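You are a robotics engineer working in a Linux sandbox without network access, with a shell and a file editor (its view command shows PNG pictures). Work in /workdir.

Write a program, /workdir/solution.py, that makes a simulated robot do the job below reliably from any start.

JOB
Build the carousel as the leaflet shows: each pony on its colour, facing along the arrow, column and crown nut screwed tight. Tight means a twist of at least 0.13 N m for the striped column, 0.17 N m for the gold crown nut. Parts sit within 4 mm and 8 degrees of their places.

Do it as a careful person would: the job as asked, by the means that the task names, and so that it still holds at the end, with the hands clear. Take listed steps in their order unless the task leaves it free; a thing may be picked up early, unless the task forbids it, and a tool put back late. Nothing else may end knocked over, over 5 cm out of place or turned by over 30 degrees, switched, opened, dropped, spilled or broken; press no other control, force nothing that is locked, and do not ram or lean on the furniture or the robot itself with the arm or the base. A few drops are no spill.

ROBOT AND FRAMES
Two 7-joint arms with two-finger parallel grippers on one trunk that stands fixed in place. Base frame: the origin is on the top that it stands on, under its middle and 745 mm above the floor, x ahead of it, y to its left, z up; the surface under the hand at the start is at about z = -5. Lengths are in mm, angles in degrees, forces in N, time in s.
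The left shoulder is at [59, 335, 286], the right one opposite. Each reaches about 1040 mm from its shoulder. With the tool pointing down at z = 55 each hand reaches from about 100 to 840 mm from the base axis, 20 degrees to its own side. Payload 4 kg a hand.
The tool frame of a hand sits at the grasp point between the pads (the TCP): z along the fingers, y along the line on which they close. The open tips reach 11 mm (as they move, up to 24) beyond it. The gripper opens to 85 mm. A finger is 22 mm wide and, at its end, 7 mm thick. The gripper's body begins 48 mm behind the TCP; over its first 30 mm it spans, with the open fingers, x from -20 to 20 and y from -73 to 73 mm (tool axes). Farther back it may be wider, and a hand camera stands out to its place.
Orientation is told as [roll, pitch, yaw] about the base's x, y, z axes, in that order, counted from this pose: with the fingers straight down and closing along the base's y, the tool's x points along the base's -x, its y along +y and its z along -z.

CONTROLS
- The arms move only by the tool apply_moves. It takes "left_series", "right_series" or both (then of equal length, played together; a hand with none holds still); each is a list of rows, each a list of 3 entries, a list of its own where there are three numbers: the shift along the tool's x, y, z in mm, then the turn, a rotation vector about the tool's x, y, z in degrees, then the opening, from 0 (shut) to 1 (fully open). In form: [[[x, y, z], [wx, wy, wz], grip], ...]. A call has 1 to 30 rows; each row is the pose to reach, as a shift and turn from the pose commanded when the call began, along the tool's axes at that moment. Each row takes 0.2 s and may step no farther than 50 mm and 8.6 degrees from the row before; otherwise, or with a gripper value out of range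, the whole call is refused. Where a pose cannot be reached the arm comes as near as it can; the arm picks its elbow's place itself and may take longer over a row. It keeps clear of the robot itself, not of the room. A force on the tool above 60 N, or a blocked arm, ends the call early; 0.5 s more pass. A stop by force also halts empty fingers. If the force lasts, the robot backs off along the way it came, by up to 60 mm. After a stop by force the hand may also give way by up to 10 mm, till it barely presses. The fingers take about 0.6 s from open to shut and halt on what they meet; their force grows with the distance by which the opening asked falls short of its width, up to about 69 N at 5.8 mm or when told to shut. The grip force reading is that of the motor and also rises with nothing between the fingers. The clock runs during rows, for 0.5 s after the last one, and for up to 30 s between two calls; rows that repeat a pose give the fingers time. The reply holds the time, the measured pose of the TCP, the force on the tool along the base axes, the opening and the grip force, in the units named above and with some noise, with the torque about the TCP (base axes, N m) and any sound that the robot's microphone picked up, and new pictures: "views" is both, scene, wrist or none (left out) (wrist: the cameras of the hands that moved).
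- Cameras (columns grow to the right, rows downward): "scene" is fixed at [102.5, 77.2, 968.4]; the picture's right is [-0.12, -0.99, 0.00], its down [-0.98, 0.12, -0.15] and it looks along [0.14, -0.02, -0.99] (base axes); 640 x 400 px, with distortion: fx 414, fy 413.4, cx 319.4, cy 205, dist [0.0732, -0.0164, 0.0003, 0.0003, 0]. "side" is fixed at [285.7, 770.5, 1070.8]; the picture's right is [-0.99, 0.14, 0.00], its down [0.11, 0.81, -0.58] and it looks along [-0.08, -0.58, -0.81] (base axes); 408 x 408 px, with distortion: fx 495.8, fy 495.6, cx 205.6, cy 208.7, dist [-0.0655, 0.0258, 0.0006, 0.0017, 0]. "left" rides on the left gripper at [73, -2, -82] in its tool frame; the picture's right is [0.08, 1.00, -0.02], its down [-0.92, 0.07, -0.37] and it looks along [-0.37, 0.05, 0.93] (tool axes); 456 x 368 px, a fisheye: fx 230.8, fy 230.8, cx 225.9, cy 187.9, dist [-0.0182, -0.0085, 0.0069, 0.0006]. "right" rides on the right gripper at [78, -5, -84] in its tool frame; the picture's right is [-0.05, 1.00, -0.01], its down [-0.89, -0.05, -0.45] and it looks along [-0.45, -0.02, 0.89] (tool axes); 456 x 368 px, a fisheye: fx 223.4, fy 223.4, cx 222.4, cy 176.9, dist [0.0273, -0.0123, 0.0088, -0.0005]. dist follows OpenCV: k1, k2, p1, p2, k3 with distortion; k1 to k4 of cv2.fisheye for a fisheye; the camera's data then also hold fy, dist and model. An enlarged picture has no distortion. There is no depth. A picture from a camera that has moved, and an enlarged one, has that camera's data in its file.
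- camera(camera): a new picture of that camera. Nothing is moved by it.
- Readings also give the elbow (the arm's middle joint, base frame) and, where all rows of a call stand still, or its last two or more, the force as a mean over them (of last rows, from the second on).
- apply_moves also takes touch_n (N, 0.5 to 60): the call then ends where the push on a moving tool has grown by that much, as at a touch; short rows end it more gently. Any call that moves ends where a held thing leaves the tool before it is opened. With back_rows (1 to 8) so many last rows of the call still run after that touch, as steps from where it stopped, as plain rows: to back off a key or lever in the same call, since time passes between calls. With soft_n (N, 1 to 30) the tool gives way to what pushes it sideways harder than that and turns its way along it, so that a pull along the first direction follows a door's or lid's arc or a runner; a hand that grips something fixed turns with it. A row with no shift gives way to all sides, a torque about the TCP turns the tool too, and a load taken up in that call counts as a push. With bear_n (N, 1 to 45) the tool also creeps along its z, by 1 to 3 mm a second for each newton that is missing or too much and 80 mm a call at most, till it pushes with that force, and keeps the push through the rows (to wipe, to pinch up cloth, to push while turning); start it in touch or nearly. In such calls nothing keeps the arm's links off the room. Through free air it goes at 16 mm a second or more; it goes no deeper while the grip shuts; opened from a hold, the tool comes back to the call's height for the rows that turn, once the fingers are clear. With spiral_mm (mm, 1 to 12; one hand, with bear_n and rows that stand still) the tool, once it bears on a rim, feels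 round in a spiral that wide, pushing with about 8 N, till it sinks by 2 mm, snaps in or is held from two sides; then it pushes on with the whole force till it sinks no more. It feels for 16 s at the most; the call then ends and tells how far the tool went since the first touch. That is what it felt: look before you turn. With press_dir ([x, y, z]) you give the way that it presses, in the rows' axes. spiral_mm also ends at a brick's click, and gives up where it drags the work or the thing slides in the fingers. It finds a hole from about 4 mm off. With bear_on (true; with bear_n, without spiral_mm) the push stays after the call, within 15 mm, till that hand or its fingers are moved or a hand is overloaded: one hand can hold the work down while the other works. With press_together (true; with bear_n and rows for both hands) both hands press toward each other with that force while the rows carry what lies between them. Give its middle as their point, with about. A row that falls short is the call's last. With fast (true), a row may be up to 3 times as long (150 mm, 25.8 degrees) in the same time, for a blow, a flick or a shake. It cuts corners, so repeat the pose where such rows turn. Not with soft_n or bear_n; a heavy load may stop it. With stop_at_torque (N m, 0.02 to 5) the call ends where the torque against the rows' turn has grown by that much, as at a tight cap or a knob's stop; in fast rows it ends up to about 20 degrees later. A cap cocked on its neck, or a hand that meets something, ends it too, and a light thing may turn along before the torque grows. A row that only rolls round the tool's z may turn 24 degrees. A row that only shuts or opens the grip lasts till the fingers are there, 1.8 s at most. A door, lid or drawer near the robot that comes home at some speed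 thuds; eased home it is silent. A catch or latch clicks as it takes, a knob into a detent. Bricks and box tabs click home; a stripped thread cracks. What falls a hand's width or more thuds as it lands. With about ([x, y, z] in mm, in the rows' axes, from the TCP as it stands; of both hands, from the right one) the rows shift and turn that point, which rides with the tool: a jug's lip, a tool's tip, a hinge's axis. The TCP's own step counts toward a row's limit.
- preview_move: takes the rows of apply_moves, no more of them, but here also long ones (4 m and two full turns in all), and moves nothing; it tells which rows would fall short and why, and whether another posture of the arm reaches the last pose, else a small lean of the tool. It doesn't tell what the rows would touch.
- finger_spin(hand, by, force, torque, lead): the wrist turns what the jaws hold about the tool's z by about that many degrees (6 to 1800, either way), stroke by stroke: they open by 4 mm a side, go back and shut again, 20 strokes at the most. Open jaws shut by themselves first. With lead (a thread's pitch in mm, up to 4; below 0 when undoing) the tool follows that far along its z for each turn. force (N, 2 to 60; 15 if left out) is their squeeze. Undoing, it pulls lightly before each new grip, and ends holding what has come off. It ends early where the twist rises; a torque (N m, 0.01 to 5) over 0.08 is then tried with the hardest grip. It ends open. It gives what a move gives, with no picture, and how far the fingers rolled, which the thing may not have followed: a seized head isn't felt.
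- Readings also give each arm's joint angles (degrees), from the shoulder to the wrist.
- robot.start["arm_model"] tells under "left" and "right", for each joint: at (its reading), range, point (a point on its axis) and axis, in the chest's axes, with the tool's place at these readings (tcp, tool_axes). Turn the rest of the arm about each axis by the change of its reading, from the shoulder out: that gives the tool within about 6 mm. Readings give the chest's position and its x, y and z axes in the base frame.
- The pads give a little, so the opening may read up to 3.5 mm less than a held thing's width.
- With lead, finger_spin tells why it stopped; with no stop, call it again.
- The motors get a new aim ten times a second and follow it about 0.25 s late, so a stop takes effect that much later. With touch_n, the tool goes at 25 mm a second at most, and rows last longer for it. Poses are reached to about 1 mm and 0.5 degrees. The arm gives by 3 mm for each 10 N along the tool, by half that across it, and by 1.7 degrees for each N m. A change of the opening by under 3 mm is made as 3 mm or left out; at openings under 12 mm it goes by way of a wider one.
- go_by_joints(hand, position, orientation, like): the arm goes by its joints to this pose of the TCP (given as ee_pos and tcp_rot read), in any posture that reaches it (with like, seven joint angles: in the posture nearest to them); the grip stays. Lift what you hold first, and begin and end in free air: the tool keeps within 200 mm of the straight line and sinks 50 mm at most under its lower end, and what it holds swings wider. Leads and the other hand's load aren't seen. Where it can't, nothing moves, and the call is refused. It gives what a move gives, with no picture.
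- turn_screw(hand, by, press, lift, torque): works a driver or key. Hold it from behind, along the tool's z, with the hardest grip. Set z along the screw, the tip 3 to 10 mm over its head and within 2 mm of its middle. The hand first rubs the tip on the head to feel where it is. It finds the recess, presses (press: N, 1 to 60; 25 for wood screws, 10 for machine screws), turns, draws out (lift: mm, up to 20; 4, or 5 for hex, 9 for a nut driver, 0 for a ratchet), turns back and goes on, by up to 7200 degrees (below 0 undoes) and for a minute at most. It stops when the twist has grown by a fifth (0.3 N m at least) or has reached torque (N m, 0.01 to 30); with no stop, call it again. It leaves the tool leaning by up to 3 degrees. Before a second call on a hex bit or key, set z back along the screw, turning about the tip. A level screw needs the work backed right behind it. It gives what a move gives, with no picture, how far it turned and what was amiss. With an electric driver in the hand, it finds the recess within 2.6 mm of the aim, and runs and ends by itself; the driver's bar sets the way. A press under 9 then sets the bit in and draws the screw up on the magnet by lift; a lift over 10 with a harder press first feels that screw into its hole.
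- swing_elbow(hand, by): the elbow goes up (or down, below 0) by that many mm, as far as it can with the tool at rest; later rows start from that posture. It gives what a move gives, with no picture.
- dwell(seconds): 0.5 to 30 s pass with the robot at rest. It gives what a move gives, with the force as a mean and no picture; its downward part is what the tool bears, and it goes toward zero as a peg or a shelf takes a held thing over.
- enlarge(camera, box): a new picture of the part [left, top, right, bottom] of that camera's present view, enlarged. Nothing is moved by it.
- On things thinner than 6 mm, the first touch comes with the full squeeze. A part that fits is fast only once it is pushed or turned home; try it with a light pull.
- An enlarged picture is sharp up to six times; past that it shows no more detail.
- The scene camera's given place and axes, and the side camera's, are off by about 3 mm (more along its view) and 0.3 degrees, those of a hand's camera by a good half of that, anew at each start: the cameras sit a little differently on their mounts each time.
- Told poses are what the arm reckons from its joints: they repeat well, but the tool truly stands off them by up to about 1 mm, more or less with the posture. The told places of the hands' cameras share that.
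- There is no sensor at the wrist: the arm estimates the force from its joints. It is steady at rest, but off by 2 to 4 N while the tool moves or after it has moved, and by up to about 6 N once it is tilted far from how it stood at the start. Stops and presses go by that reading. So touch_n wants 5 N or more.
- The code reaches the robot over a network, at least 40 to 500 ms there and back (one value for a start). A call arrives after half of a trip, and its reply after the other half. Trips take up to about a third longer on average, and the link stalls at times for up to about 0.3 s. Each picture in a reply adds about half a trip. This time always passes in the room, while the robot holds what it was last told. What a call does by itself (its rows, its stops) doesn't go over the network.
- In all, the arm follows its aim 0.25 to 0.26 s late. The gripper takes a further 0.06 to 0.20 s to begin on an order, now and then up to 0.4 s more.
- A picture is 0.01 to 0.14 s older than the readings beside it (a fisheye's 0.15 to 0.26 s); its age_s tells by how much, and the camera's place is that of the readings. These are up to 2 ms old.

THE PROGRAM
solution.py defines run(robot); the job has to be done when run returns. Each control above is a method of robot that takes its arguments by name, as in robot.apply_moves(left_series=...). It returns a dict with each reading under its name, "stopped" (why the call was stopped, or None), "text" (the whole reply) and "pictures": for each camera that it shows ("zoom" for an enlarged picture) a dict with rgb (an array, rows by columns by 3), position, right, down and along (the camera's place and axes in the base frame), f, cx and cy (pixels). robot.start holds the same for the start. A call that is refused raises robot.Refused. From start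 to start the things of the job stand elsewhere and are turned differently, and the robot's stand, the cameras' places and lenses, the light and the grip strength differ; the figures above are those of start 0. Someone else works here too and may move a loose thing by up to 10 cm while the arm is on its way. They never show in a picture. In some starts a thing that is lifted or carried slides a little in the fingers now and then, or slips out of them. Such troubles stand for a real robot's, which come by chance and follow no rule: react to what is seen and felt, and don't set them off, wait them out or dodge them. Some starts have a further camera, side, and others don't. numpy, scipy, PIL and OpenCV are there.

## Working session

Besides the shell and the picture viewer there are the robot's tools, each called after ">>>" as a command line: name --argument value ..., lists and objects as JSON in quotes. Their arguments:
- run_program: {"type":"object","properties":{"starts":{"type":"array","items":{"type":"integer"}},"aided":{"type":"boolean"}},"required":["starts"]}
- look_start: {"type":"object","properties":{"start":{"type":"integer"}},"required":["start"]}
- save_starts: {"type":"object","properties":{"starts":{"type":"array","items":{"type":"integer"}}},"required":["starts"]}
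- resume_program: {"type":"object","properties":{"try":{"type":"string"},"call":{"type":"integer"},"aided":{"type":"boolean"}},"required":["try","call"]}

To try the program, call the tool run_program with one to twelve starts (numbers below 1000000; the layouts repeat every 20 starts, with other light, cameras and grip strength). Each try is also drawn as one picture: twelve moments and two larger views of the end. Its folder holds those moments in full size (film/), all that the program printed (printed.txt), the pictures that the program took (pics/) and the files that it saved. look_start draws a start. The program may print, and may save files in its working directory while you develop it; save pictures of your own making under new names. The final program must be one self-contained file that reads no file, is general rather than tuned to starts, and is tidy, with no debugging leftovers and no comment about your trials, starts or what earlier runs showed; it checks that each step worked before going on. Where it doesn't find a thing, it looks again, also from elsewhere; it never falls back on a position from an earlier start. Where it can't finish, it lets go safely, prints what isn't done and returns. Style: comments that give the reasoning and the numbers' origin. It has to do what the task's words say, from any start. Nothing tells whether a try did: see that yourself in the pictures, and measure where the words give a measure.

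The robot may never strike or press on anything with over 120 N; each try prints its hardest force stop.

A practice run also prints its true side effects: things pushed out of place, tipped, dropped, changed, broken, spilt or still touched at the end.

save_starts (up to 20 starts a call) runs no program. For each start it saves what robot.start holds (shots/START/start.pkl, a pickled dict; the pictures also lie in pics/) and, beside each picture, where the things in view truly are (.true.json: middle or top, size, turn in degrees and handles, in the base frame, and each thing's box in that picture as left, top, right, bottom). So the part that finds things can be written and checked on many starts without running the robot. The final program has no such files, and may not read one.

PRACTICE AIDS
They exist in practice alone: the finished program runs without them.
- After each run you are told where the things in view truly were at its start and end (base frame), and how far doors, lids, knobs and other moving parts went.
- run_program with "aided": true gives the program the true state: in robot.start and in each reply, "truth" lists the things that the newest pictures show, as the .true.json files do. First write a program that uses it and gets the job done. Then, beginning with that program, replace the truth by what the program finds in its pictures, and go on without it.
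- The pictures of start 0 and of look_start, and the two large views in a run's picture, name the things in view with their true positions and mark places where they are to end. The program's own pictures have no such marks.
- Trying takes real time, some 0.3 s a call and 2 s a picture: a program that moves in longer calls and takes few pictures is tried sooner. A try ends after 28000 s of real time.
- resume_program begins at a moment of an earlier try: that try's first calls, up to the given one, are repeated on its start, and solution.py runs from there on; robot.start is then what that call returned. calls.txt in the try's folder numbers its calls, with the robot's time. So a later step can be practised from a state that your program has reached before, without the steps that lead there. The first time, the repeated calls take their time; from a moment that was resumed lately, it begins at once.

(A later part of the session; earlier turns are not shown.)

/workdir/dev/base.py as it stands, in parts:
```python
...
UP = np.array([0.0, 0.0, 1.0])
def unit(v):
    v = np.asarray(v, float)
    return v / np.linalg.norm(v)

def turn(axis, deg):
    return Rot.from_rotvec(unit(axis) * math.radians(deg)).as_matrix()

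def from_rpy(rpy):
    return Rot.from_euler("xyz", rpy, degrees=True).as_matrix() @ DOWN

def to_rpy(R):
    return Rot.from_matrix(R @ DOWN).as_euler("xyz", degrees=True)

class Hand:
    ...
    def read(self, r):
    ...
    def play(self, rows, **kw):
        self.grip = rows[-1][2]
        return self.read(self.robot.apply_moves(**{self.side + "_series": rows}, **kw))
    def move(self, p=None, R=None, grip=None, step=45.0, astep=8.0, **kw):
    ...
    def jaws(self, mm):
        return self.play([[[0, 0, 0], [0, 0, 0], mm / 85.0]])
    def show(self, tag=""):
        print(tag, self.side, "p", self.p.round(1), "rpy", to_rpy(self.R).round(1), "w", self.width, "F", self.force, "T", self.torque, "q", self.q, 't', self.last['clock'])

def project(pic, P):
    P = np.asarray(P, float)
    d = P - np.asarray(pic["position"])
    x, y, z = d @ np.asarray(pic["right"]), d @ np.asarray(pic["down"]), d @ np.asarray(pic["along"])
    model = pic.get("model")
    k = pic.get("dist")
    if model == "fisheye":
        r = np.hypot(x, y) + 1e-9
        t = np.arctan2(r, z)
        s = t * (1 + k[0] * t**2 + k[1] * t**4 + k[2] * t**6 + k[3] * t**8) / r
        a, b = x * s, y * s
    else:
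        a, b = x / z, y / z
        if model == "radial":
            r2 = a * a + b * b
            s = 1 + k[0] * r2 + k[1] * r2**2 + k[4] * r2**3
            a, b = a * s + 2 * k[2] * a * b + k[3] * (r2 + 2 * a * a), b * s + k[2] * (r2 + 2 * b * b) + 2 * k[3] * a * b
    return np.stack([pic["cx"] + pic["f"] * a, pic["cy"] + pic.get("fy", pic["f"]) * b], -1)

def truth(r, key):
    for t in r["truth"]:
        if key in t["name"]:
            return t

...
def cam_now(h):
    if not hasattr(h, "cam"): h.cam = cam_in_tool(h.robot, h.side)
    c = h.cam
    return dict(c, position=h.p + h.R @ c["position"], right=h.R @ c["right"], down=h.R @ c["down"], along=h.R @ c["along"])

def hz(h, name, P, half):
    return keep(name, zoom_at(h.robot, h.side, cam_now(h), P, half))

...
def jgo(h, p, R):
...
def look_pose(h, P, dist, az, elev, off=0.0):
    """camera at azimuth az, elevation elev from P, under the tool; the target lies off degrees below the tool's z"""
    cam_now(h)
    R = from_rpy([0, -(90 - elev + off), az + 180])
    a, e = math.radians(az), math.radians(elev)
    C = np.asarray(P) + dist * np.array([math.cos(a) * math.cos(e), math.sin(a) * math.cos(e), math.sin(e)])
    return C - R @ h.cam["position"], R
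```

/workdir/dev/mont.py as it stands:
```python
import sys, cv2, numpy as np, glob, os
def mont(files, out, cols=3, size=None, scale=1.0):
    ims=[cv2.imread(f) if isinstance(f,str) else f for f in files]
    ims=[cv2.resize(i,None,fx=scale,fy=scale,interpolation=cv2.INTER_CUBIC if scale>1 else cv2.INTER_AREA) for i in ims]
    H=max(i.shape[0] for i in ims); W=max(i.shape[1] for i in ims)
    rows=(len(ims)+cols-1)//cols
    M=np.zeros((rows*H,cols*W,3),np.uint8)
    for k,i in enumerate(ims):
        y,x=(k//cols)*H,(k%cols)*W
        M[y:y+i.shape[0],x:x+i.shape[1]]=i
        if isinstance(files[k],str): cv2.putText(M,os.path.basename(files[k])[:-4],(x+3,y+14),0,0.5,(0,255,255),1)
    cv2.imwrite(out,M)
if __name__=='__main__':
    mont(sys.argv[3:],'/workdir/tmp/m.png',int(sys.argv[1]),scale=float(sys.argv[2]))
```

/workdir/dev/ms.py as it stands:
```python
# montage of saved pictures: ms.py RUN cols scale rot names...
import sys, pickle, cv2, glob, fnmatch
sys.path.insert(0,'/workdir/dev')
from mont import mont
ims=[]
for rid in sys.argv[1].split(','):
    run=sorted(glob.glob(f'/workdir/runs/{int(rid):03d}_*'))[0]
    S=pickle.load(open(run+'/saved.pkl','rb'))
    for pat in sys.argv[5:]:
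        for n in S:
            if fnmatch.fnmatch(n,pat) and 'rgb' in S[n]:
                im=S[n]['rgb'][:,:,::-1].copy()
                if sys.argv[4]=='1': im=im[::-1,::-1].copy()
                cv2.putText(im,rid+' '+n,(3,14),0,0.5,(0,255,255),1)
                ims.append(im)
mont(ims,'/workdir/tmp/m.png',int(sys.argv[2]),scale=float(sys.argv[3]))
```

View /workdir/tmp/m.png

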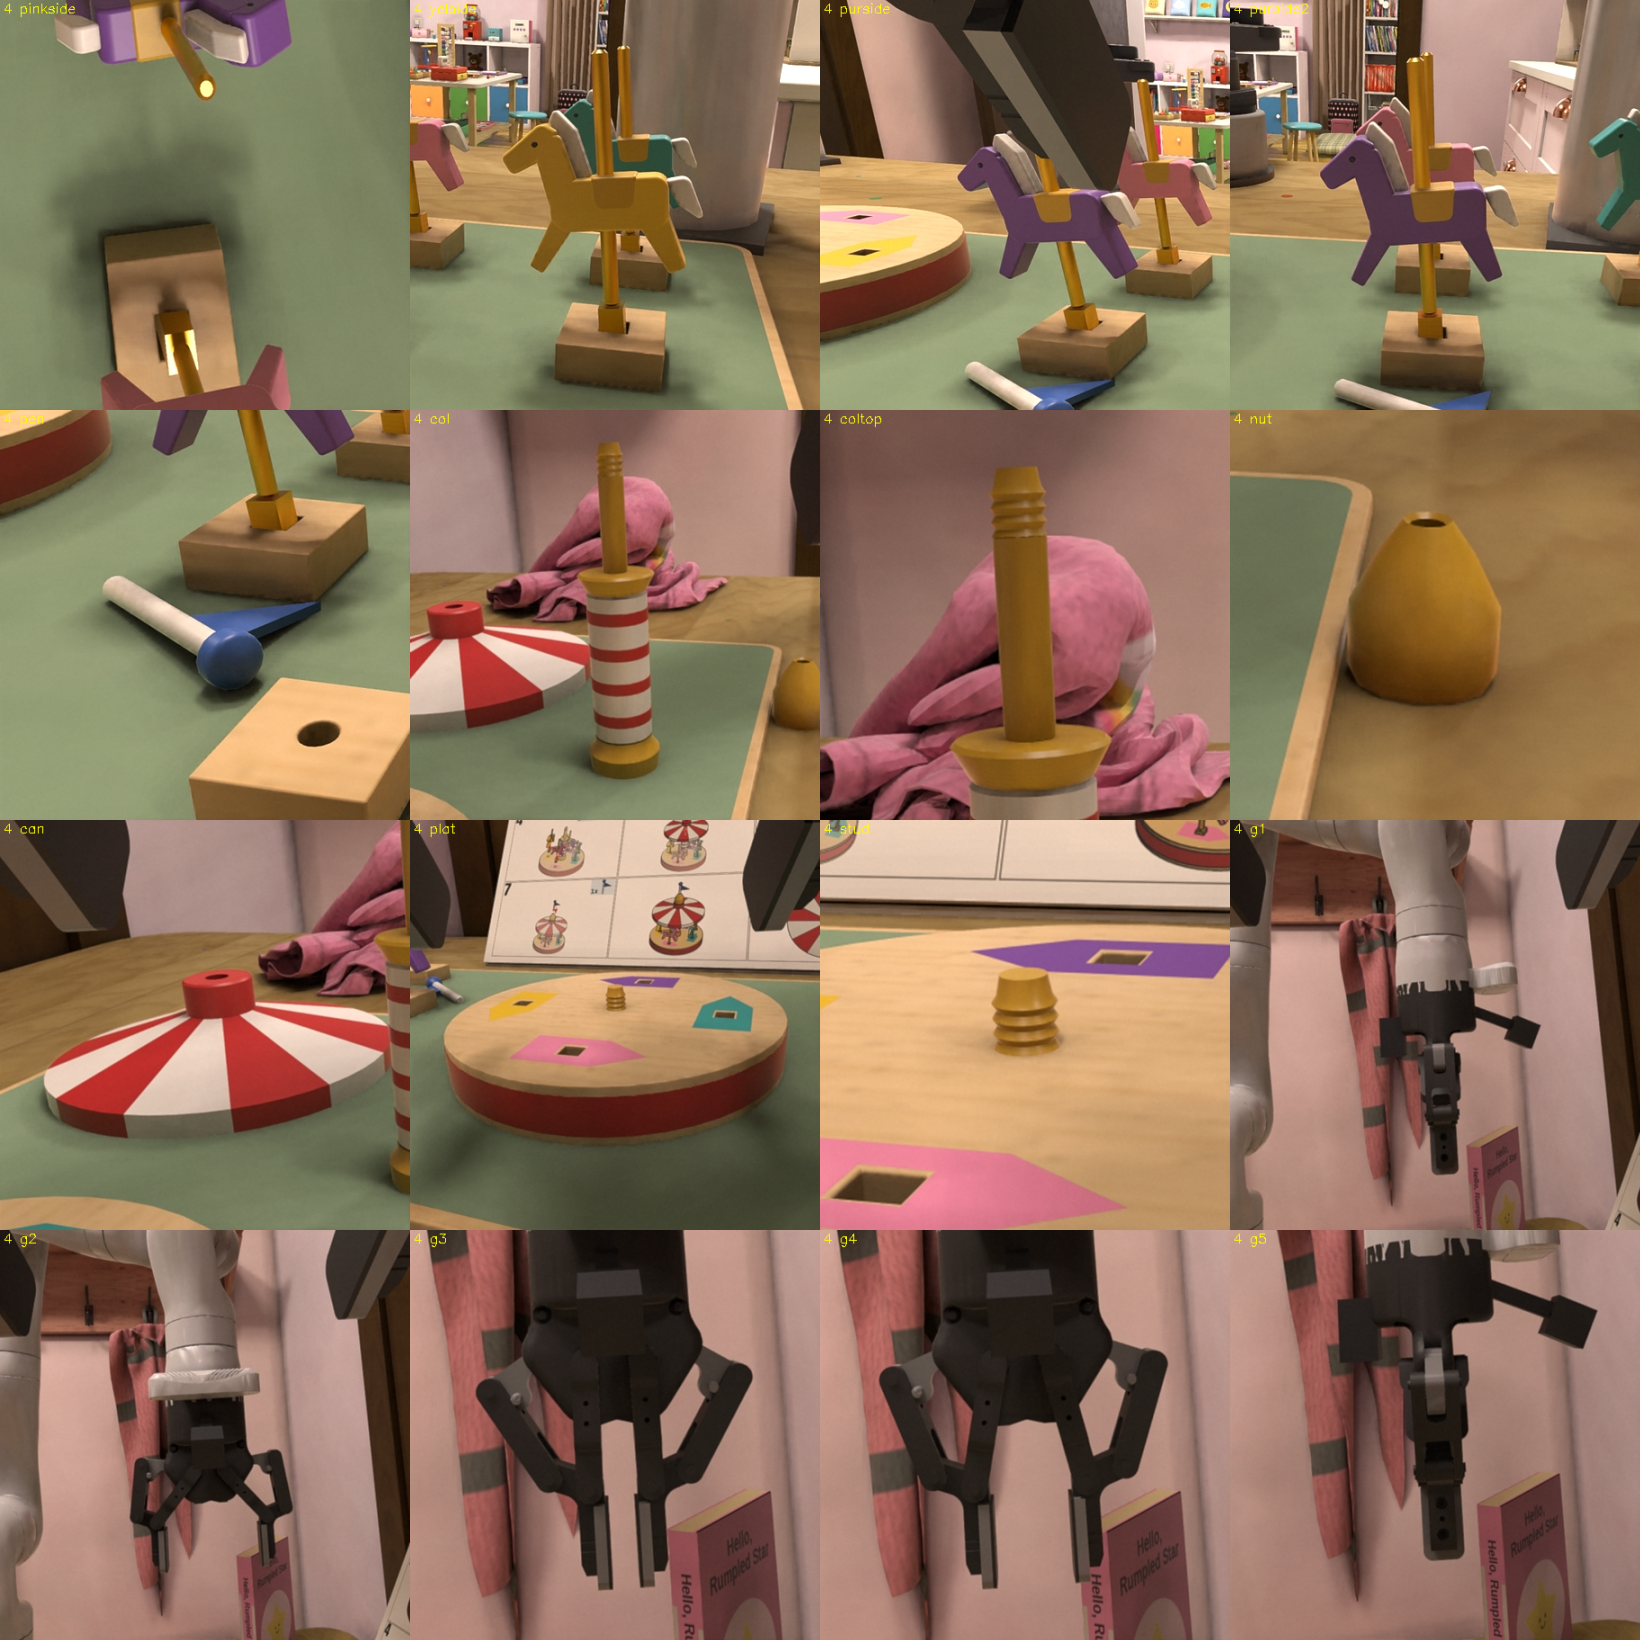

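```bash
cd /workdir; cat > dev/rect.py <<'EOF'
import sys,glob; sys.path.insert(0,'/workdir/dev')
from base import *
from mont import mont
def load(rid):
    return pickle.load(open(sorted(glob.glob(f'/workdir/runs/{int(rid):03d}_*'))[0]+'/saved.pkl','rb'))
def rect(pic,o,e1,e2,ur,vr,s=6,g=10,gain=1.0):
    u=np.arange(ur[0],ur[1],1/s); v=np.arange(vr[1],vr[0],-1/s)
    P=np.asarray(o,float)+u[None,:,None]*np.asarray(e1)+v[:,None,None]*np.asarray(e2)
    uv=project(pic,P).astype(np.float32)
    im=cv2.remap(pic['rgb'][:,:,::-1].copy(),uv[...,0],uv[...,1],cv2.INTER_CUBIC)
    im=np.clip(im*gain,0,255).astype(np.uint8)
    ov=im.copy()
    for a in range(-500,500,g):
        x=int(round((a-ur[0])*s)); y=int(round((vr[1]-a)*s))
        cv2.line(ov,(x,0),(x,im.shape[0]),(255,255,255),1); cv2.line(ov,(0,y),(im.shape[1],y),(255,255,255),1)
    im=cv2.addWeighted(im,0.65,ov,0.35,0)
    for a in range(-500,500,g):
        x=int(round((a-ur[0])*s)); y=int(round((vr[1]-a)*s))
        cv2.putText(im,str(a),(x+1,10),0,0.35,(0,255,255),1); cv2.putText(im,str(a),(0,y-1),0,0.35,(0,255,255),1)
    return im
def facing(pic,o):
    d=np.asarray(o,float)-pic['position']; d[2]=0
    return unit(np.cross(d,UP))
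EOF
cat > dev/t1.py <<'EOF'
from rect import *
S=load(4)
e=np.array([math.cos(math.radians(-80)),math.sin(math.radians(-80)),0])
n=np.cross(UP,e)
Rp=turn(n,2.8)
print(truth(S['purside2']['readings'],'purple'))
a=rect(S['purside2'],[292.5,244.3,0.4],Rp@e,Rp@UP,(-35,40),(-5,105),8,5)
o=[256,-86,0.4]; b=rect(S['col'],o,facing(S['col'],o),UP,(-20,20),(-5,135),6.2,5)
c=rect(S['coltop'],o,facing(S['col'],o),UP,(-20,20),(70,135),10,5)
o=[200,-169,-5]; d=rect(S['nut'],o,facing(S['nut'],o),UP,(-20,20),(-5,40),10,5)
H=max(i.shape[0] for i in (a,b,c,d))
cv2.imwrite('tmp/m.png',np.hstack([np.pad(i,((0,H-i.shape[0]),(0,4),(0,0))) for i in (a,b,c,d)]))
o=[330,200,280]
ims=[rect(S[k],o,[1,0,0],UP,(-80,110),(-30,270),2.4,20,1.8) for k in ('g1','g2','g3')]
cv2.imwrite('tmp/m1.png',np.hstack(ims))
EOF
python3 dev/t1.py
```

```text
{'name': 'purple carousel pony', 'centre': [292.0, 240.0, 49.0], 'size': [59.0, 12.0, 97.0], 'yaw': -80.0, 'tilt': 7, 'foot_top_z': [-3.0, 101.0]}
```

View /workdir/tmp/m.png

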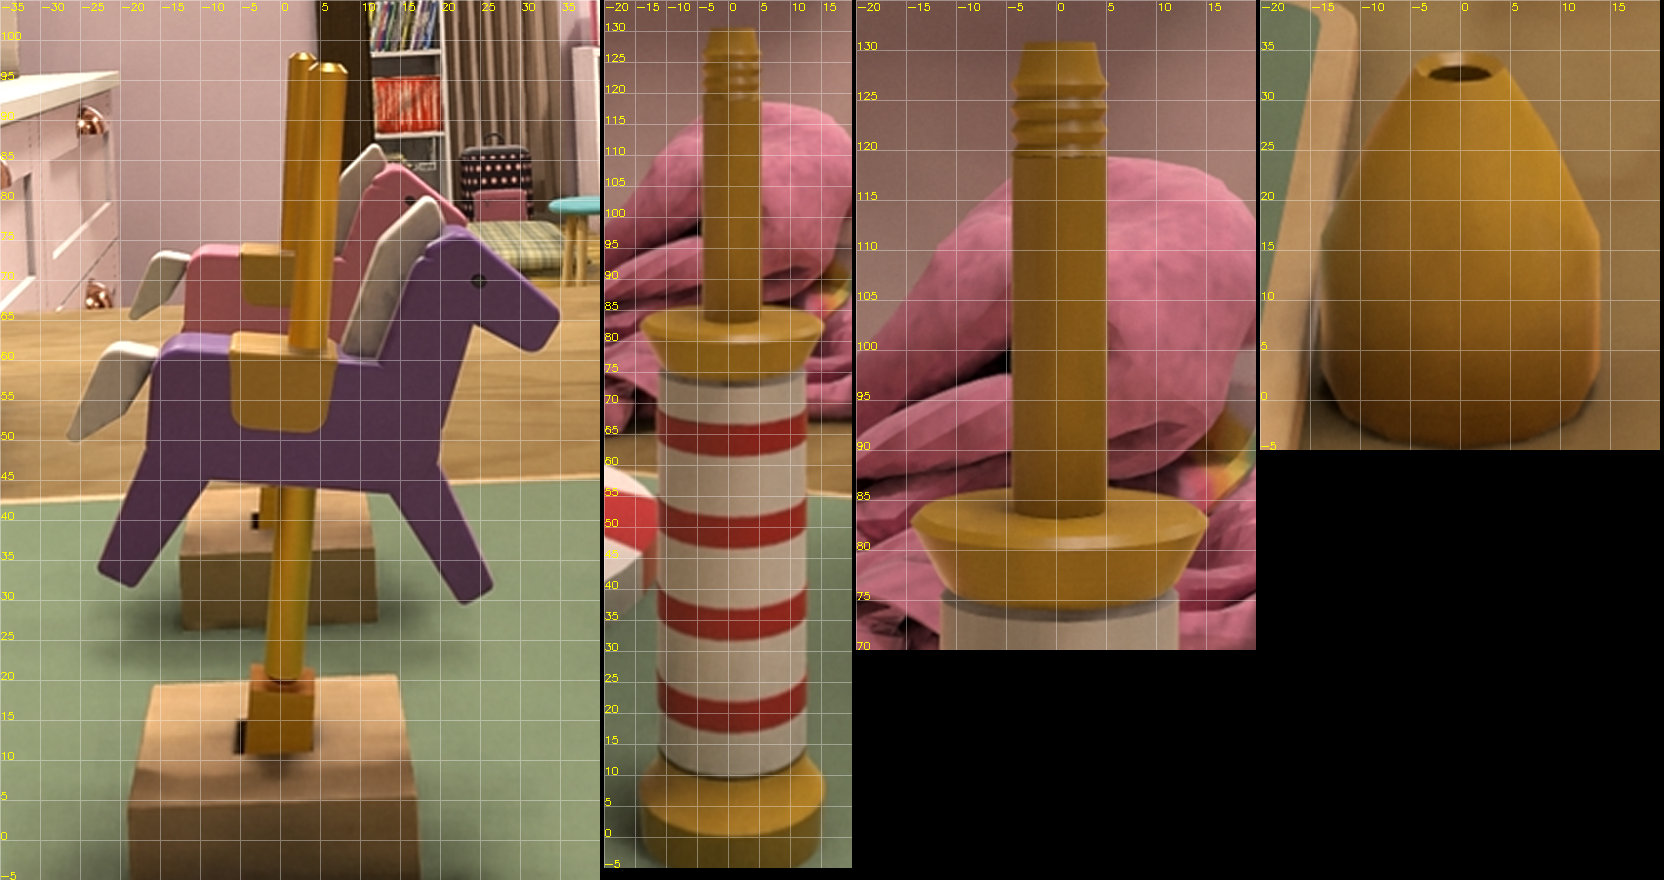

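View /workdir/tmp/m1.png

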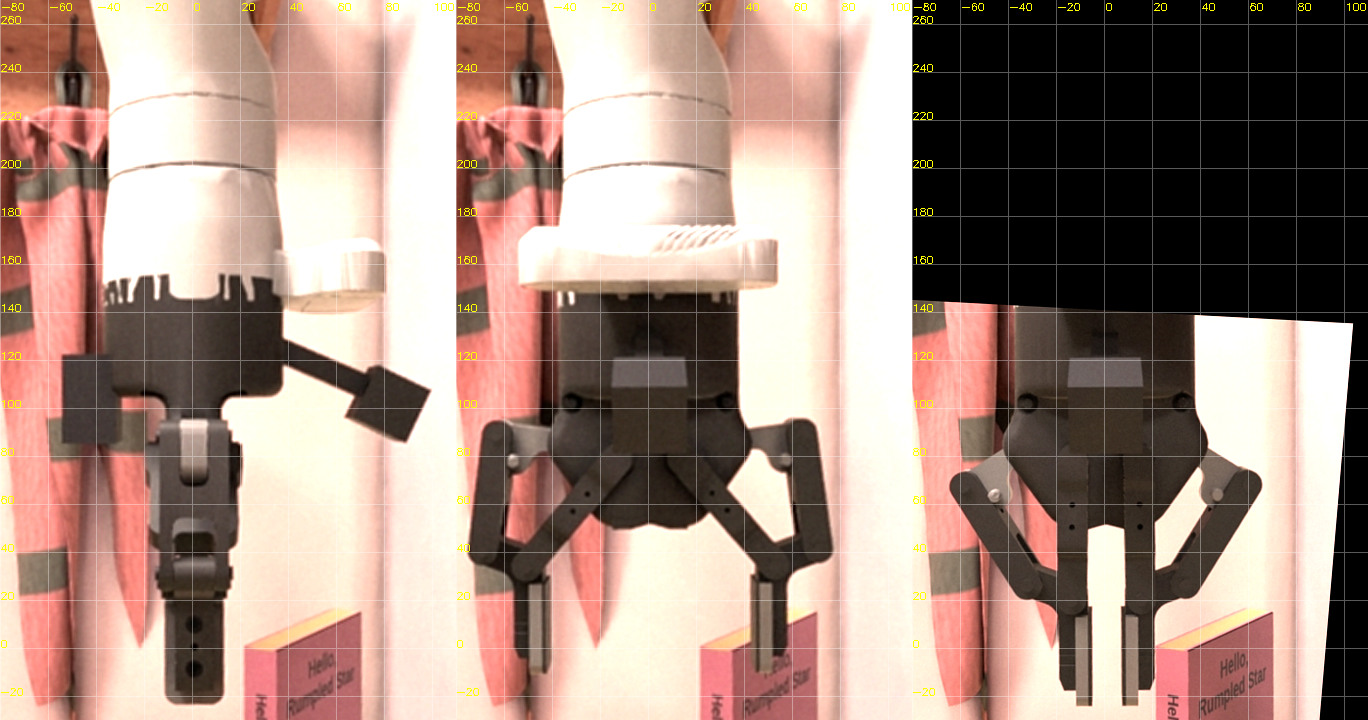

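```bash
cd /workdir; cat >> dev/base.py <<'EOF'

def say(h, r, tag=""):
    h.read(r)
    print(tag, "|", r["text"].split("clock")[0].strip(), "|", r["stopped"], "|", {k: v for k, v in r.items() if not k.startswith(("left", "right", "chest")) and k not in ("text", "stopped", "pictures", "truth", "clock")})
    h.show("   ")
STILL = lambda h, n=2: [[[0, 0, 0], [0, 0, 0], h.grip]] * n
def tr(robot, *keys):
    r = robot.camera(camera="scene")
    for k in keys:
        t = truth(r, k)
        print("   truth", k, t and (t["centre"], t["yaw"], t["tilt"]))
    return r
EOF
cat > dev/e4.py <<'EOF'

def see(h, P, dist, az, elev, off):
    p, R = look_pose(h, P, dist, az, elev, off)
    h.move([h.p[0], h.p[1], 300])
    if jgo(h, [p[0], p[1], 300], R):
        h.move(p, R); h.show()

def run(robot):
    L, H = Hand(robot, "left"), Hand(robot, "right")
    T = robot.start
    cam_now(L); cam_now(H)
    C = lambda k: np.array(truth(T, k)["centre"])
    col, pl = C("column"), C("platform")
    see(L, [pl[0], pl[1], 40], 300, 75, 25, -15)
    R = from_rpy([0, 0, 170])
    jgo(H, [col[0], col[1], 200], R)
    H.jaws(40)
    H.move([col[0], col[1], 112], R); H.show()
    say(H, H.jaws(0), "grip")
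    H.move([col[0], col[1], 160], R)
    H.move([pl[0], pl[1], 160], R)
    H.move([pl[0], pl[1], 149], R); H.show()
    hz(L, "a", [pl[0], pl[1], 40], 40)
    hz(H, "a2", [pl[0], pl[1], 70], 50)
    say(H, H.move([pl[0], pl[1], 125], R, touch_n=6), "touch")
    hz(L, "b", [pl[0], pl[1], 40], 40)
    say(H, H.play(STILL(H), bear_n=10, spiral_mm=4), "spiral")
    hz(L, "c", [pl[0], pl[1], 40], 40)
    for i in range(3):
        r = robot.finger_spin(hand="right", by=720, force=25, torque=0.25, lead=2.5)
        say(H, r, "spin")
        hz(L, f"d{i}", [pl[0], pl[1], 40], 40)
        tr(robot, "column", "platform")
    print(r["text"])
EOF
cat dev/base.py dev/e4.py > solution.py
```

```text
(no output)
```

>>> run_program --starts '[0]' --aided true

```text
start 0: the program ran to its end; ended at 263 s after 25 calls; force stops 0; side effects: the hand isn't clear of carousel column; picture: runs/005_start0/film.png
truly, at the start (base frame, mm): pink carousel pony middle [209.0, 226.0, 49.0], turned -80.0 degrees; teal carousel pony middle [191.0, 324.0, 49.0], turned -80.0 degrees; purple carousel pony middle [293.0, 240.0, 49.0], turned -80.0 degrees; yellow carousel pony middle [273.0, 338.0, 49.0], turned -80.0 degrees; striped canopy middle [401.0, -142.0, 23.0], turned 44.0 degrees; blue pennant middle [320.0, 253.0, 4.0], turned 159.0 degrees; striped column middle [256.0, -86.0, 65.0], turned -177.0 degrees; gold crown nut middle [200.0, -169.0, 11.0], turned -79.0 degrees; carousel leaflet middle [575.0, 138.0, 127.0], turned -78.0 degrees; book middle [421.0, 573.0, 98.0], turned -33.0 degrees; carousel platform middle [293.0, 73.0, 17.0], turned -80.0 degrees; green work board middle [312.0, 77.0, 4.0], turned -80.0 degrees; pink t-shirt middle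 [428.0, -385.0, 27.0], its own corners (two of the hem, then the upper outer ends) [[447.0, -462.0, -4.0], [425.0, -393.0, -4.0], [516.0, -319.0, -4.0], [362.0, -453.0, -4.0]], the middle of its top edge [435.0, -299.0, 0.0], 20% lying open
truly, at the end (base frame, mm): pink carousel pony middle [216.0, 235.0, 49.0], turned -80.0 degrees; teal carousel pony middle [199.0, 333.0, 49.0], turned -80.0 degrees; purple carousel pony middle [299.0, 249.0, 49.0], turned -80.0 degrees; yellow carousel pony middle [278.0, 347.0, 49.0], turned -80.0 degrees; striped canopy middle [402.0, -134.0, 23.0], turned 44.0 degrees; blue pennant middle [327.0, 261.0, 4.0], turned 159.0 degrees; striped column middle [291.0, 76.0, 88.0], turned 57.0 degrees; gold crown nut middle [199.0, -169.0, 11.0], turned -79.0 degrees; carousel platform middle [291.0, 76.0, 17.0], turned -163.0 degrees; green work board middle [317.0, 86.0, 4.0], turned -80.0 degrees; carousel leaflet middle [575.0, 138.0, 127.0], turned -78.0 degrees; book middle [421.0, 573.0, 98.0], turned -33.0 degrees
 asked; the commanded pose now lies on the row's line, as far along as the tool got | {'stopped in row 1 (right hand)': "the force on the tool changed by as much as was asked; the commanded pose now lies on the row's line, as far along as the tool got"}
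    right p [292.6  73.2 141.9] rpy [-1.0e-01  1.0e-01  1.7e+02] w 9.3 F [ 0.9 -1.9  0.7] T [0.09 0.08 0.06] q [ 58.5  31.2  -2.   97.    1.4  51.7 -71.1] t 35.0
spiral |  | None | {'the right tool went since the first touch': [-0.2, 0.1, -0.1]}
    right p [292.6  73.3 141.8] rpy [ 0.000e+00 -1.000e-01  1.706e+02] w 9.3 F [-2.8 -3.9  8.8] T [ 0.18 -0.21 -0.15] q [ 58.4  31.4  -2.   96.8   1.3  51.9 -70.4] t 52.9
spin |  | None | {'fingers rolled': 720.0, 'strokes': 6}
    right p [292.1  73.5 137.9] rpy [-1.000e-01 -2.000e-01  1.707e+02] w 14.8 F [-1.3 -0.4 -0.7] T [ 0.   -0.18 -0.08] q [ 70.4  31.9  15.8  97.6 -10.8  51.9 -59.5] t 113.5
   truth column ([293.0, 73.0, 91.0], -175.0, 0)
   truth platform ([293.0, 73.0, 17.0], -83.0, 0)
spin |  | it turns too hard, or the strokes slip, at about 0.23 N m | {'fingers rolled': 501.0, 'strokes': 10}
    right p [291.1  72.1 134.1] rpy [   0.    -1.1 -161.9] w 14.8 F [-0.4 -1.3  0.3] T [ 0.11  0.02 -0.07] q [ 63.3  32.1   5.8  97.1  -4.8  51.8 -37.3] t 196.1
   truth column ([292.0, 72.0, 88.0], -57.0, 0)
   truth platform ([292.0, 72.0, 17.0], 83.0, 0)
spin |  | None | {'fingers rolled': 720.0, 'strokes': 6}
    right p [291.7  75.7 134.5] rpy [-1.000e-01 -1.600e+00 -1.614e+02] w 14.8 F [-1.3 -1.6  1.2] T [ 0.18 -0.28 -0.06] q [ 65.5  32.7   9.3  96.1  -7.6  53.  -34.4] t 261.7
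   truth column ([291.0, 76.0, 88.0], 57.0, 0)
   truth platform ([291.0, 76.0, 17.0], -163.0, 0)
clock: 261.7
left_ee_pos: [336.3, 228.4, 170.0]
left_tcp_rot: [-0.3, -50.3, -104.6]
left_wrist_force: [0.4, -0.2, -1.3]
left_mean force: [0.46, -0.21, -1.3]
left_ft_torque: [-0.13, -0.29, 0.31]
left_grip_width: 85.3
left_gripper_force: 0.1
left_joint angles: [-21.2, 31.0, -0.3, 121.6, -41.7, 68.9, -23.9]
left_elbow: [260.0, 412.9, 646.9]
right_ee_pos: [291.7, 75.7, 134.5]
right_tcp_rot: [-0.1, -1.6, -161.4]
right_wrist_force: [-1.3, -1.6, 1.2]
right_mean force: [-1.26, -1.59, 1.13]
right_ft_torque: [0.18, -0.28, -0.06]
right_grip_width: 14.8
right_gripper_force: 0.0
right_joint angles: [65.5, 32.7, 9.3, 96.1, -7.6, 53.0, -34.4]
right_elbow: [159.9, -124.0, 639.1]
chest position: [0.1, 0.0, 285.7]
chest axes: [[1.0, 0.0, 0.0], [0.0, 1.0, 0.0], [0.0, 0.0, 1.0]]
fingers rolled: 720.0
strokes: 6
```

```bash
cd /workdir; head -c 2600 runs/005_start0/printed.txt | cut -c1-330; python3 dev/ms.py 5 4 0.8 1 '*'; cat > dev/t1.py <<'EOF'
from rect import *
S=load(5)
for k,v in S.items():
    r=v['readings']; print(k,r.get('clock'),[(t['name'][:12],t['centre'],t.get('yaw')) for t in r['truth'] if any(x in t['name'] for x in ('board','platform','canopy','pennant'))])
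EOF
python3 dev/t1.py
```

```text
jgo left [-21.  16.   0. 112. -38.  88. -40.] [-20.  15.   2. 112. -38.  88. -39.] [-0.6 -0.  -0.4]  12.1
 left p [336.1 228.5 169.6] rpy [  -0.4  -50.4 -104.5] w 85.3 F [ 0.2 -0.4 -1.5] T [-0.15 -0.29  0.34] q [-21.3  31.1  -0.3 121.6 -41.7  68.9 -23.8] t 13.7
jgo right [ 51.   9.  -0. 119.   0.  52. -61.] [ 47.   9.  -5. 119.   1.  52. -62.] [-0.4  0.3  0. ]  24.6
 right p [255.8 -86.4 111.8] rpy [  0.2   0.  170. ] w 40.3 F [-1.2 -0.8 -0.2] T [ 0.21 -0.14  0.04] q [ 50.2  19.3  -1.  127.    0.7  33.8 -61.7] t 27.2
grip |  | None | {}
    right p [255.4 -86.3 111.9] rpy [1.000e-01 0.000e+00 1.701e+02] w 9.3 F [-1.4 -0.2 -0.1] T [ 0.13 -0.18  0.01] q [ 50.2  19.3  -1.1 127.1   0.7  33.7 -61.8] t 28.6
 right p [292.4  71.9 148.9] rpy [-1.0e-01  0.0e+00  1.7e+02] w 9.3 F [-1.5 -2.1 -0.2] T [ 0.22 -0.2   0.  ] q [ 58.4  30.5  -2.1  96.7   1.3  52.7 -70.9] t 32.5
right STOP stopped in row 1 (right hand): the force on the tool changed by as much as was asked; the commanded pose now lies on the row's line, as far along as the tool got
touch |  | stopped in row 1 (right hand): the force on the tool changed by as much as was asked; the commanded pose now lies on the row's line, as far along as the tool got | {'stopped in row 1 (right hand)': "the force on the tool changed by as much as was asked; the commanded pose now lies on the row's line, as far along as th
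    right p [292.6  73.2 141.9] rpy [-1.0e-01  1.0e-01  1.7e+02] w 9.3 F [ 0.9 -1.9  0.7] T [0.09 0.08 0.06] q [ 58.5  31.2  -2.   97.    1.4  51.7 -71.1] t 35.0
spiral |  | None | {'the right tool went since the first touch': [-0.2, 0.1, -0.1]}
    right p [292.6  73.3 141.8] rpy [ 0.000e+00 -1.000e-01  1.706e+02] w 9.3 F [-2.8 -3.9  8.8] T [ 0.18 -0.21 -0.15] q [ 58.4  31.4  -2.   96.8   1.3  51.9 -70.4] t 52.9
spin |  | None | {'fingers rolled': 720.0, 'strokes': 6}
    right p [292.1  73.5 137.9] rpy [-1.000e-01 -2.000e-01  1.707e+02] w 14.8 F [-1.3 -0.4 -0.7] T [ 0.   -0.18 -0.08] q [ 70.4  31.9  15.8  97.6 -10.8  51.9 -59.5] t 113.5
   truth column ([293.0, 73.0, 91.0], -175.0, 0)
   truth platform ([293.0, 73.0, 17.0], -83.0, 0)
spin |  | it turns too hard, or the strokes slip, at about 0.23 N m | {'fingers rolled': 501.0, 'strokes': 10}
    right p [291.1  72.1 134.1] rpy [   0.    -1.1 -161.9] w 14.8 F [-0.4 -1.3  0.3] T [ 0.11  0.02 -0.07] q [ 63.3  32.1   5.8  97.1  -4.8  51.8 -37.3] t 196.1
   truth column ([292.0, 72.0, 88.0], -57.0, 0)
   truth platform ([292.0, 72.0, 17.0], 83.0, 0)
spin |  | None | {'fingers rolled': 720.0, 'strokes': 6}
    right p [291.7  75.7 134.5] rpy [-1
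a None [('striped cano', [401.0, -142.0, 23.0], 44.0), ('blue pennant', [320.0, 253.0, 4.0], 159.0), ('carousel pla', [293.0, 73.0, 17.0], -80.0), ('green work b', [312.0, 77.0, 4.0], -80.0)]
a2 None [('striped cano', [401.0, -142.0, 23.0], 44.0), ('blue pennant', [320.0, 253.0, 4.0], 159.0), ('carousel pla', [293.0, 73.0, 17.0], -80.0), ('green work b', [312.0, 77.0, 4.0], -80.0)]
b None [('striped cano', [401.0, -142.0, 23.0], 44.0), ('blue pennant', [320.0, 253.0, 4.0], 159.0), ('carousel pla', [293.0, 73.0, 17.0], -80.0), ('green work b', [312.0, 77.0, 4.0], -80.0)]
c None [('striped cano', [402.0, -134.0, 23.0], 44.0), ('blue pennant', [327.0, 261.0, 4.0], 159.0), ('carousel pla', [293.0, 73.0, 17.0], -80.0), ('green work b', [317.0, 85.0, 4.0], -80.0)]
d0 None [('striped cano', [402.0, -134.0, 23.0], 44.0), ('blue pennant', [327.0, 262.0, 4.0], 159.0), ('carousel pla', [293.0, 73.0, 17.0], -83.0), ('green work b', [317.0, 86.0, 4.0], -80.0)]
d1 None [('striped cano', [402.0, -134.0, 23.0], 44.0), ('blue pennant', [327.0, 262.0, 4.0], 159.0), ('carousel pla', [292.0, 72.0, 17.0], 83.0), ('green work b', [317.0, 86.0, 4.0], -80.0)]
d2 None [('striped cano', [402.0, -134.0, 23.0], 44.0), ('blue pennant', [327.0, 261.0, 4.0], 159.0), ('carousel pla', [291.0, 76.0, 17.0], -163.0), ('green work b', [317.0, 86.0, 4.0], -80.0)]
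```

View /workdir/tmp/m.png

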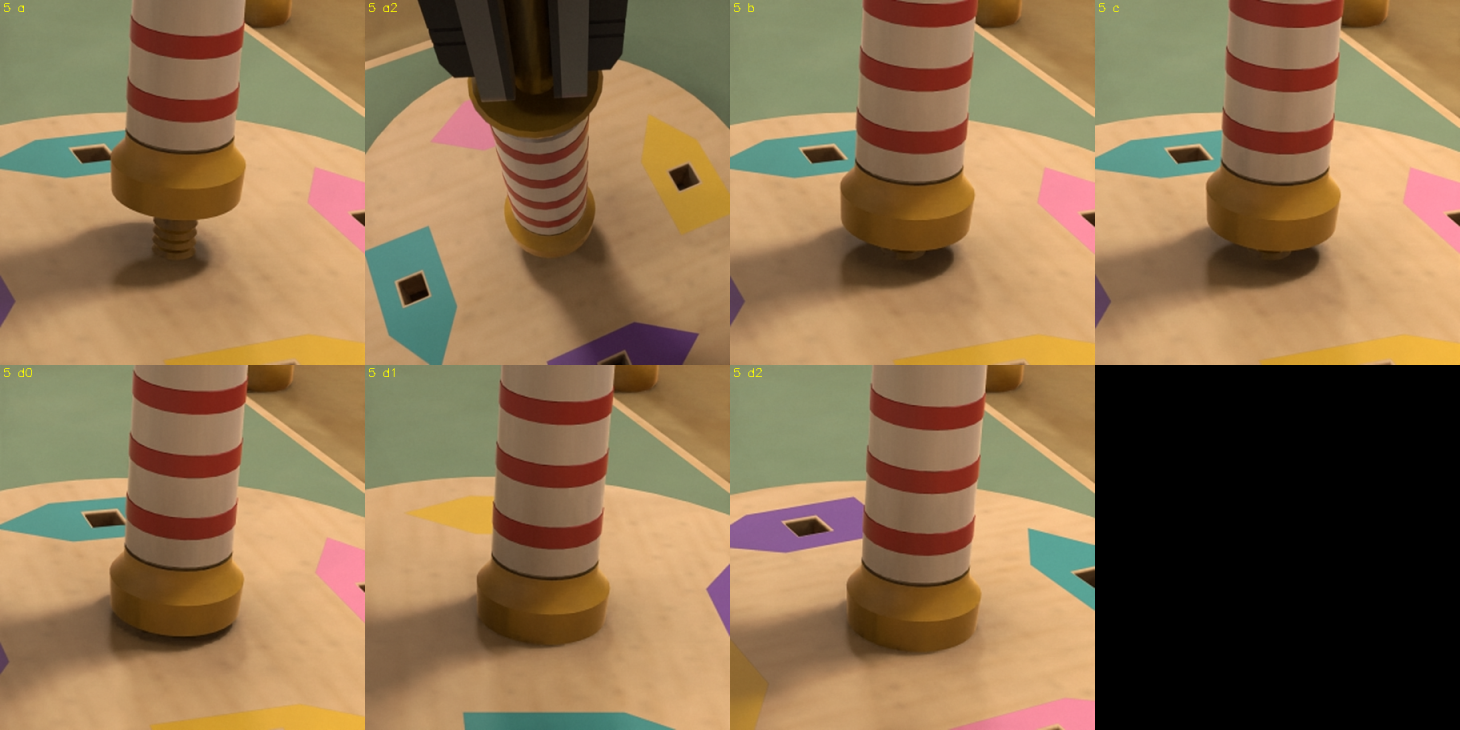

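```bash
cd /workdir; cat runs/005_start0/calls.txt | tr '\n' ';'; sed -i 's/^DOWN = /np.set_printoptions(precision=2, suppress=True, linewidth=200)\nDOWN = /' dev/base.py; cat > dev/e5.py <<'EOF'

def run(robot):
    H = Hand(robot, "right")
    p0 = np.array([292.6, 73.2, 137.5])
    H.move(p0, from_rpy([0, 0, -110]))
    H.move(p0, from_rpy([0, 0, 0])); H.show()
    H.jaws(0); H.show()
    tot = 0
    def step(a, **kw):
        nonlocal tot
        n = max(1, math.ceil(a / 12))
        r = H.play([[[0, 0, 0], [0, 0, a * (k + 1) / n], 0] for k in range(n)], bear_n=20, **kw)
        tot += a
        ex = {k: v for k, v in r.items() if not k.startswith(("left", "right", "chest")) and k not in ("text", "stopped", "pictures", "truth", "clock")}
        print(tot, H.p, to_rpy(H.R), H.force, H.torque, ex or "")
    for i in range(10): step(30)
    tr(robot, "column", "platform")
    H.jaws(18)
    p0[2] = H.p[2] + 0.5
    H.move(p0, from_rpy([0, 0, 170])); H.move(p0, from_rpy([0, 0, -110])); H.move(p0, from_rpy([0, 0, 0])); H.show()
    H.jaws(0); H.show()
    for i in range(30):
        step(10)
        if i % 5 == 4: tr(robot, "column", "platform", "board")
EOF
cat dev/base.py dev/e5.py > solution.py
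```

```text
1 0.9 s apply_moves;2 12.1 s go_by_joints;3 13.7 s apply_moves;4 24.6 s go_by_joints;5 26.0 s apply_moves;6 27.2 s apply_moves;7 28.6 s apply_moves;8 29.8 s apply_moves;9 31.6 s apply_moves;10 32.5 s apply_moves;11 32.8 s enlarge;12 33.3 s enlarge;13 35.0 s apply_moves;14 35.4 s enlarge;15 52.9 s apply_moves;16 53.2 s enlarge;17 113.5 s finger_spin;18 113.8 s enlarge;19 114.2 s camera;20 196.1 s finger_spin;21 196.4 s enlarge;22 196.8 s camera;23 261.7 s finger_spin;24 261.9 s enlarge;25 262.4 s camera;
```

>>> resume_program --try "005_start0" --call 17 --aided true

```text
start 0: the program ran to its end; ended at 185 s after 55 calls; force stops 0; side effects: carousel column is still touched; picture: runs/006_start0/film.png
truly, at the start (base frame, mm): pink carousel pony middle [209.0, 226.0, 49.0], turned -80.0 degrees; teal carousel pony middle [191.0, 324.0, 49.0], turned -80.0 degrees; purple carousel pony middle [293.0, 240.0, 49.0], turned -80.0 degrees; yellow carousel pony middle [273.0, 338.0, 49.0], turned -80.0 degrees; striped canopy middle [401.0, -142.0, 23.0], turned 44.0 degrees; blue pennant middle [320.0, 253.0, 4.0], turned 159.0 degrees; striped column middle [256.0, -86.0, 65.0], turned -177.0 degrees; gold crown nut middle [200.0, -169.0, 11.0], turned -79.0 degrees; carousel leaflet middle [575.0, 138.0, 127.0], turned -78.0 degrees; book middle [421.0, 573.0, 98.0], turned -33.0 degrees; carousel platform middle [293.0, 73.0, 17.0], turned -80.0 degrees; green work board middle [312.0, 77.0, 4.0], turned -80.0 degrees; pink t-shirt middle [428.0, -385.0, 27.0], its own corners (two of the hem, then the upper outer ends) [[447.0, -462.0, -4.0], [425.0, -393.0, -4.0], [516.0, -319.0, -4.0], [362.0, -453.0, -4.0]],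 the middle of its top edge [435.0, -299.0, 0.0], 20% lying open
truly, at the end (base frame, mm): pink carousel pony middle [216.0, 236.0, 49.0], turned -80.0 degrees; teal carousel pony middle [199.0, 335.0, 49.0], turned -80.0 degrees; purple carousel pony middle [300.0, 251.0, 49.0], turned -80.0 degrees; yellow carousel pony middle [278.0, 348.0, 49.0], turned -80.0 degrees; striped canopy middle [402.0, -132.0, 23.0], turned 44.0 degrees; blue pennant middle [319.0, 259.0, 4.0], turned 142.0 degrees; striped column middle [293.0, 74.0, 88.0], turned -173.0 degrees; gold crown nut middle [199.0, -169.0, 11.0], turned -79.0 degrees; carousel platform middle [293.0, 74.0, 17.0], turned -83.0 degrees; green work board middle [317.0, 87.0, 4.0], turned -80.0 degrees; carousel leaflet middle [575.0, 138.0, 127.0], turned -78.0 degrees; book middle [421.0, 573.0, 98.0], turned -33.0 degrees
.1 -90. ] [-1.  -4.9 18.9] [ 0.08  0.09 -0.08] 
400 [293.   74.2 131.7] [   0.2    0.1 -100. ] [-1.9 -6.9 19.9] [ 0.48 -0.07 -0.05] 
   truth column ([293.0, 73.0, 90.0], 27.0, 0)
   truth platform ([293.0, 73.0, 17.0], -83.0, 0)
   truth board ([317.0, 86.0, 4.0], -80.0, 0)
410 [293.2  74.1 131.6] [   0.2    0.3 -110.1] [ 0.1 -5.2 20.1] [ 0.27  0.   -0.04] 
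420 [293.5  74.1 131.6] [   0.2    0.3 -120.2] [-1.3 -6.4 19.8] [ 0.31 -0.26 -0.1 ] 
430 [293.6  74.2 131.5] [   0.1    0.4 -130.1] [-0.3 -5.7 24.6] [ 0.16  0.07 -0.09] 
440 [293.9  74.  131.4] [   0.     0.3 -140.1] [-1.5 -4.6 16.3] [ 0.08 -0.36 -0.02] 
450 [294.   73.9 131.3] [   0.     0.3 -150.2] [-1.2 -4.9 19.6] [ 0.12 -0.37 -0.02] 
   truth column ([293.0, 73.0, 89.0], -23.0, 0)
   truth platform ([293.0, 73.0, 17.0], -83.0, 0)
   truth board ([317.0, 86.0, 4.0], -80.0, 0)
460 [294.   73.8 131.3] [   0.     0.3 -160. ] [ 1.9 -6.  22.4] [ 0.29 -0.17  0.  ] 
470 [294.1  73.7 131.3] [  -0.1    0.3 -170.3] [ 0.  -4.5 19.1] [ 0.03 -0.25 -0.02] 
480 [294.1  73.5 131.2] [ -0.1   0.3 179.7] [-0.7 -5.3 19. ] [ 0.21 -0.42  0.02] 
490 [294.1  73.3 131.2] [ -0.1   0.3 170.1] [ 0.5 -7.4 24.5] [ 0.04 -0.25  0.03] 
500 [294.   73.  131.1] [ -0.1   0.3 159.8] [ 1.4 -5.8 22. ] [ 0.05 -0.21  0.07] 
   truth column ([293.0, 73.0, 89.0], -73.0, 0)
   truth platform ([293.0, 73.0, 17.0], -83.0, 0)
   truth board ([317.0, 87.0, 4.0], -80.0, 0)
510 [293.9  72.8 131. ] [ -0.2   0.2 150.1] [-0.9 -5.8 21.7] [ 0.02 -0.53  0.05] 
520 [293.8  72.6 131. ] [ -0.2   0.1 140.1] [-1.3 -4.2 20.3] [-0.13 -0.48  0.08] 
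530 [293.6  72.6 130.9] [ -0.1   0.1 129.8] [-1.7 -6.8 21.3] [ 0.23 -0.34 -0.05] 
540 [293.3  72.5 130.7] [ -0.2   0.1 120.1] [-1.6 -5.1 18.8] [-0.12  0.07 -0.18] 
550 [293.2  72.4 130.7] [ -0.2   0.  109.8] [-2.1 -4.6 21. ] [-0.14 -0.18 -0.13] 
   truth column ([293.0, 74.0, 89.0], -123.0, 0)
   truth platform ([293.0, 74.0, 17.0], -83.0, 0)
   truth board ([317.0, 87.0, 4.0], -80.0, 0)
560 [292.8  72.3 130.6] [-0.3 -0.1 99.8] [-0.3 -4.4 19.4] [-0.22 -0.25 -0.08] 
570 [292.5  72.5 130.5] [-0.2 -0.1 90. ] [-1.8 -6.2 20.3] [ 0.07 -0.19 -0.11] 
580 [292.3  72.7 130.5] [-0.1 -0.1 80. ] [-3.  -5.9 17.6] [ 0.24 -0.22  0.01] 
590 [292.2  72.7 130.4] [ 0.  -0.1 69.9] [-2.2 -4.8 19.3] [-0.06  0.1  -0.01] 
600 [291.8  73.1 130.3] [-0.1 -0.1 60. ] [-2.8 -5.2 18.6] [-0.03 -0.19 -0.07] 
   truth column ([293.0, 74.0, 88.0], -173.0, 0)
   truth platform ([293.0, 74.0, 17.0], -83.0, 0)
   truth board ([317.0, 87.0, 4.0], -80.0, 0)
```

```bash
cd /workdir; head -c 2500 runs/006*/printed.txt
```

```text
 right p [292.1  73.4 137.1] rpy [ 0.1 -0.1  0. ] w 14.8 F [-1.  -1.2  0.1] T [ 0.13 -0.07 -0.16] q [ 37.6  36.7 -35.   96.4  24.8  54.7  98.1] t 119.9
 right p [292.5  73.5 137.2] rpy [ 0.   0.  -0.3] w 9.6 F [-1.4 -2.1  0.4] T [ 0.32 -0.14 -0.16] q [ 37.6  36.7 -34.9  96.3  24.7  54.9  98. ] t 121.5
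30 [292.5  73.9 136.9] [  0.2   0.  -30.1] [-2.9 -4.7 20.2] [-0.01 -0.1  -0.14] 
60 [292.6  74.1 136.5] [  0.2   0.  -60.1] [-3.7 -5.8 20. ] [-0.11 -0.21 -0.09] 
90 [292.7  74.3 136.3] [  0.2   0.1 -90.2] [-2.6 -5.6 18.7] [ 0.15 -0.06 -0.18] 
120 [293.1  74.4 136.1] [   0.1    0.2 -120. ] [-3.2 -6.2 19.7] [ 0.22 -0.09 -0.04] 
150 [293.3  74.3 136.2] [  -0.     0.3 -150.3] [-2.  -6.8 20.7] [ 0.17 -0.12  0.02] 
180 [293.4  74.3 136. ] [   0.     0.2 -179.9] [-3.9 -6.3 19.6] [ 0.16 -0.34 -0.09] 
210 [293.3  74.2 135.7] [ -0.1   0.1 149.8] [-2.2 -6.1 20.2] [-0.07  0.05 -0.1 ] 
240 [293.5  74.4 135.3] [ -0.1  -0.1 119.8] [-2.1 -4.7 20.3] [-0.07  0.11 -0.11] 
270 [293.3  74.4 135.1] [-0.1 -0.2 90. ] [-1.6 -5.2 18.4] [-0.14  0.12  0.  ] 
300 [293.2  74.7 134.9] [-0.1 -0.2 59.8] [-2.3 -5.6 19.6] [ 0.23 -0.02 -0.06] 
   truth column ([293.0, 75.0, 89.0], -113.0, 0)
   truth platform ([293.0, 75.0, 17.0], -83.0, 0)
 right p [291.4  71.7 132.3] rpy [0.  0.1 0. ] w 18.0 F [-0.6 -2.  -0.2] T [ 0.31 -0.04 -0.04] q [ 35.7  38.  -38.1  96.9  27.6  55.   95.8] t 149.5
 right p [291.1  71.9 132.5] rpy [ 0.   0.1 -0.2] w 9.6 F [-0.7 -2.  -0.5] T [ 0.3  -0.01 -0.01] q [ 35.7  37.9 -38.1  96.8  27.5  55.   95.7] t 150.9
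310 [291.1  72.2 132.4] [ 0.   0.1 -9.9] [-3.  -6.3 16. ] [ 0.22 -0.14 -0.04] 
320 [291.3  72.7 132.5] [  0.1   0.  -19.9] [-2.9 -6.  16.9] [ 0.09  0.04 -0.12] 
330 [291.4  73.  132.4] [  0.2   0.  -30. ] [-2.8 -4.2 17.1] [ 0.02  0.03 -0.06] 
340 [291.5  73.4 132.1] [  0.2  -0.1 -40.2] [-3.4 -5.9 18. ] [ 0.23 -0.12 -0.07] 
350 [291.7  73.6 132. ] [  0.2  -0.1 -50. ] [-2.  -4.  22.3] [-0.15  0.02 -0.16] 
   truth column ([293.0, 72.0, 90.0], 77.0, 0)
   truth platform ([293.0, 72.0, 17.0], -83.0, 0)
   truth board ([317.0, 86.0, 4.0], -80.0, 0)
360 [291.9  73.8 131.9] [  0.2   0.  -59.9] [-2.3 -6.2 21.7] [ 0.23  0.03 -0.11] 
370 [292.   74.1 132.1] [  0.3   0.  -69.9] [-0.1 -4.5 18. ] [ 0.09 -0.13 -0.06] 
380 [292.2  74.2 132. ] [  0.2   0.1 -80. ] [-1.6 -6.2 21.4] [ 0.11 -0.17 -0.13] 
390 [292.5  74.3 131.9] [  0.2   0.1 -90. ] [-1.  -4.9 18.9] [ 0.08  0.09 -0.08] 
400 [293.   74.2 131.7] [   0.2    0.1 -100. ] [-1.9 -6.9 19.9] [ 0.48 -0.07 -0.05] 
   truth column
```

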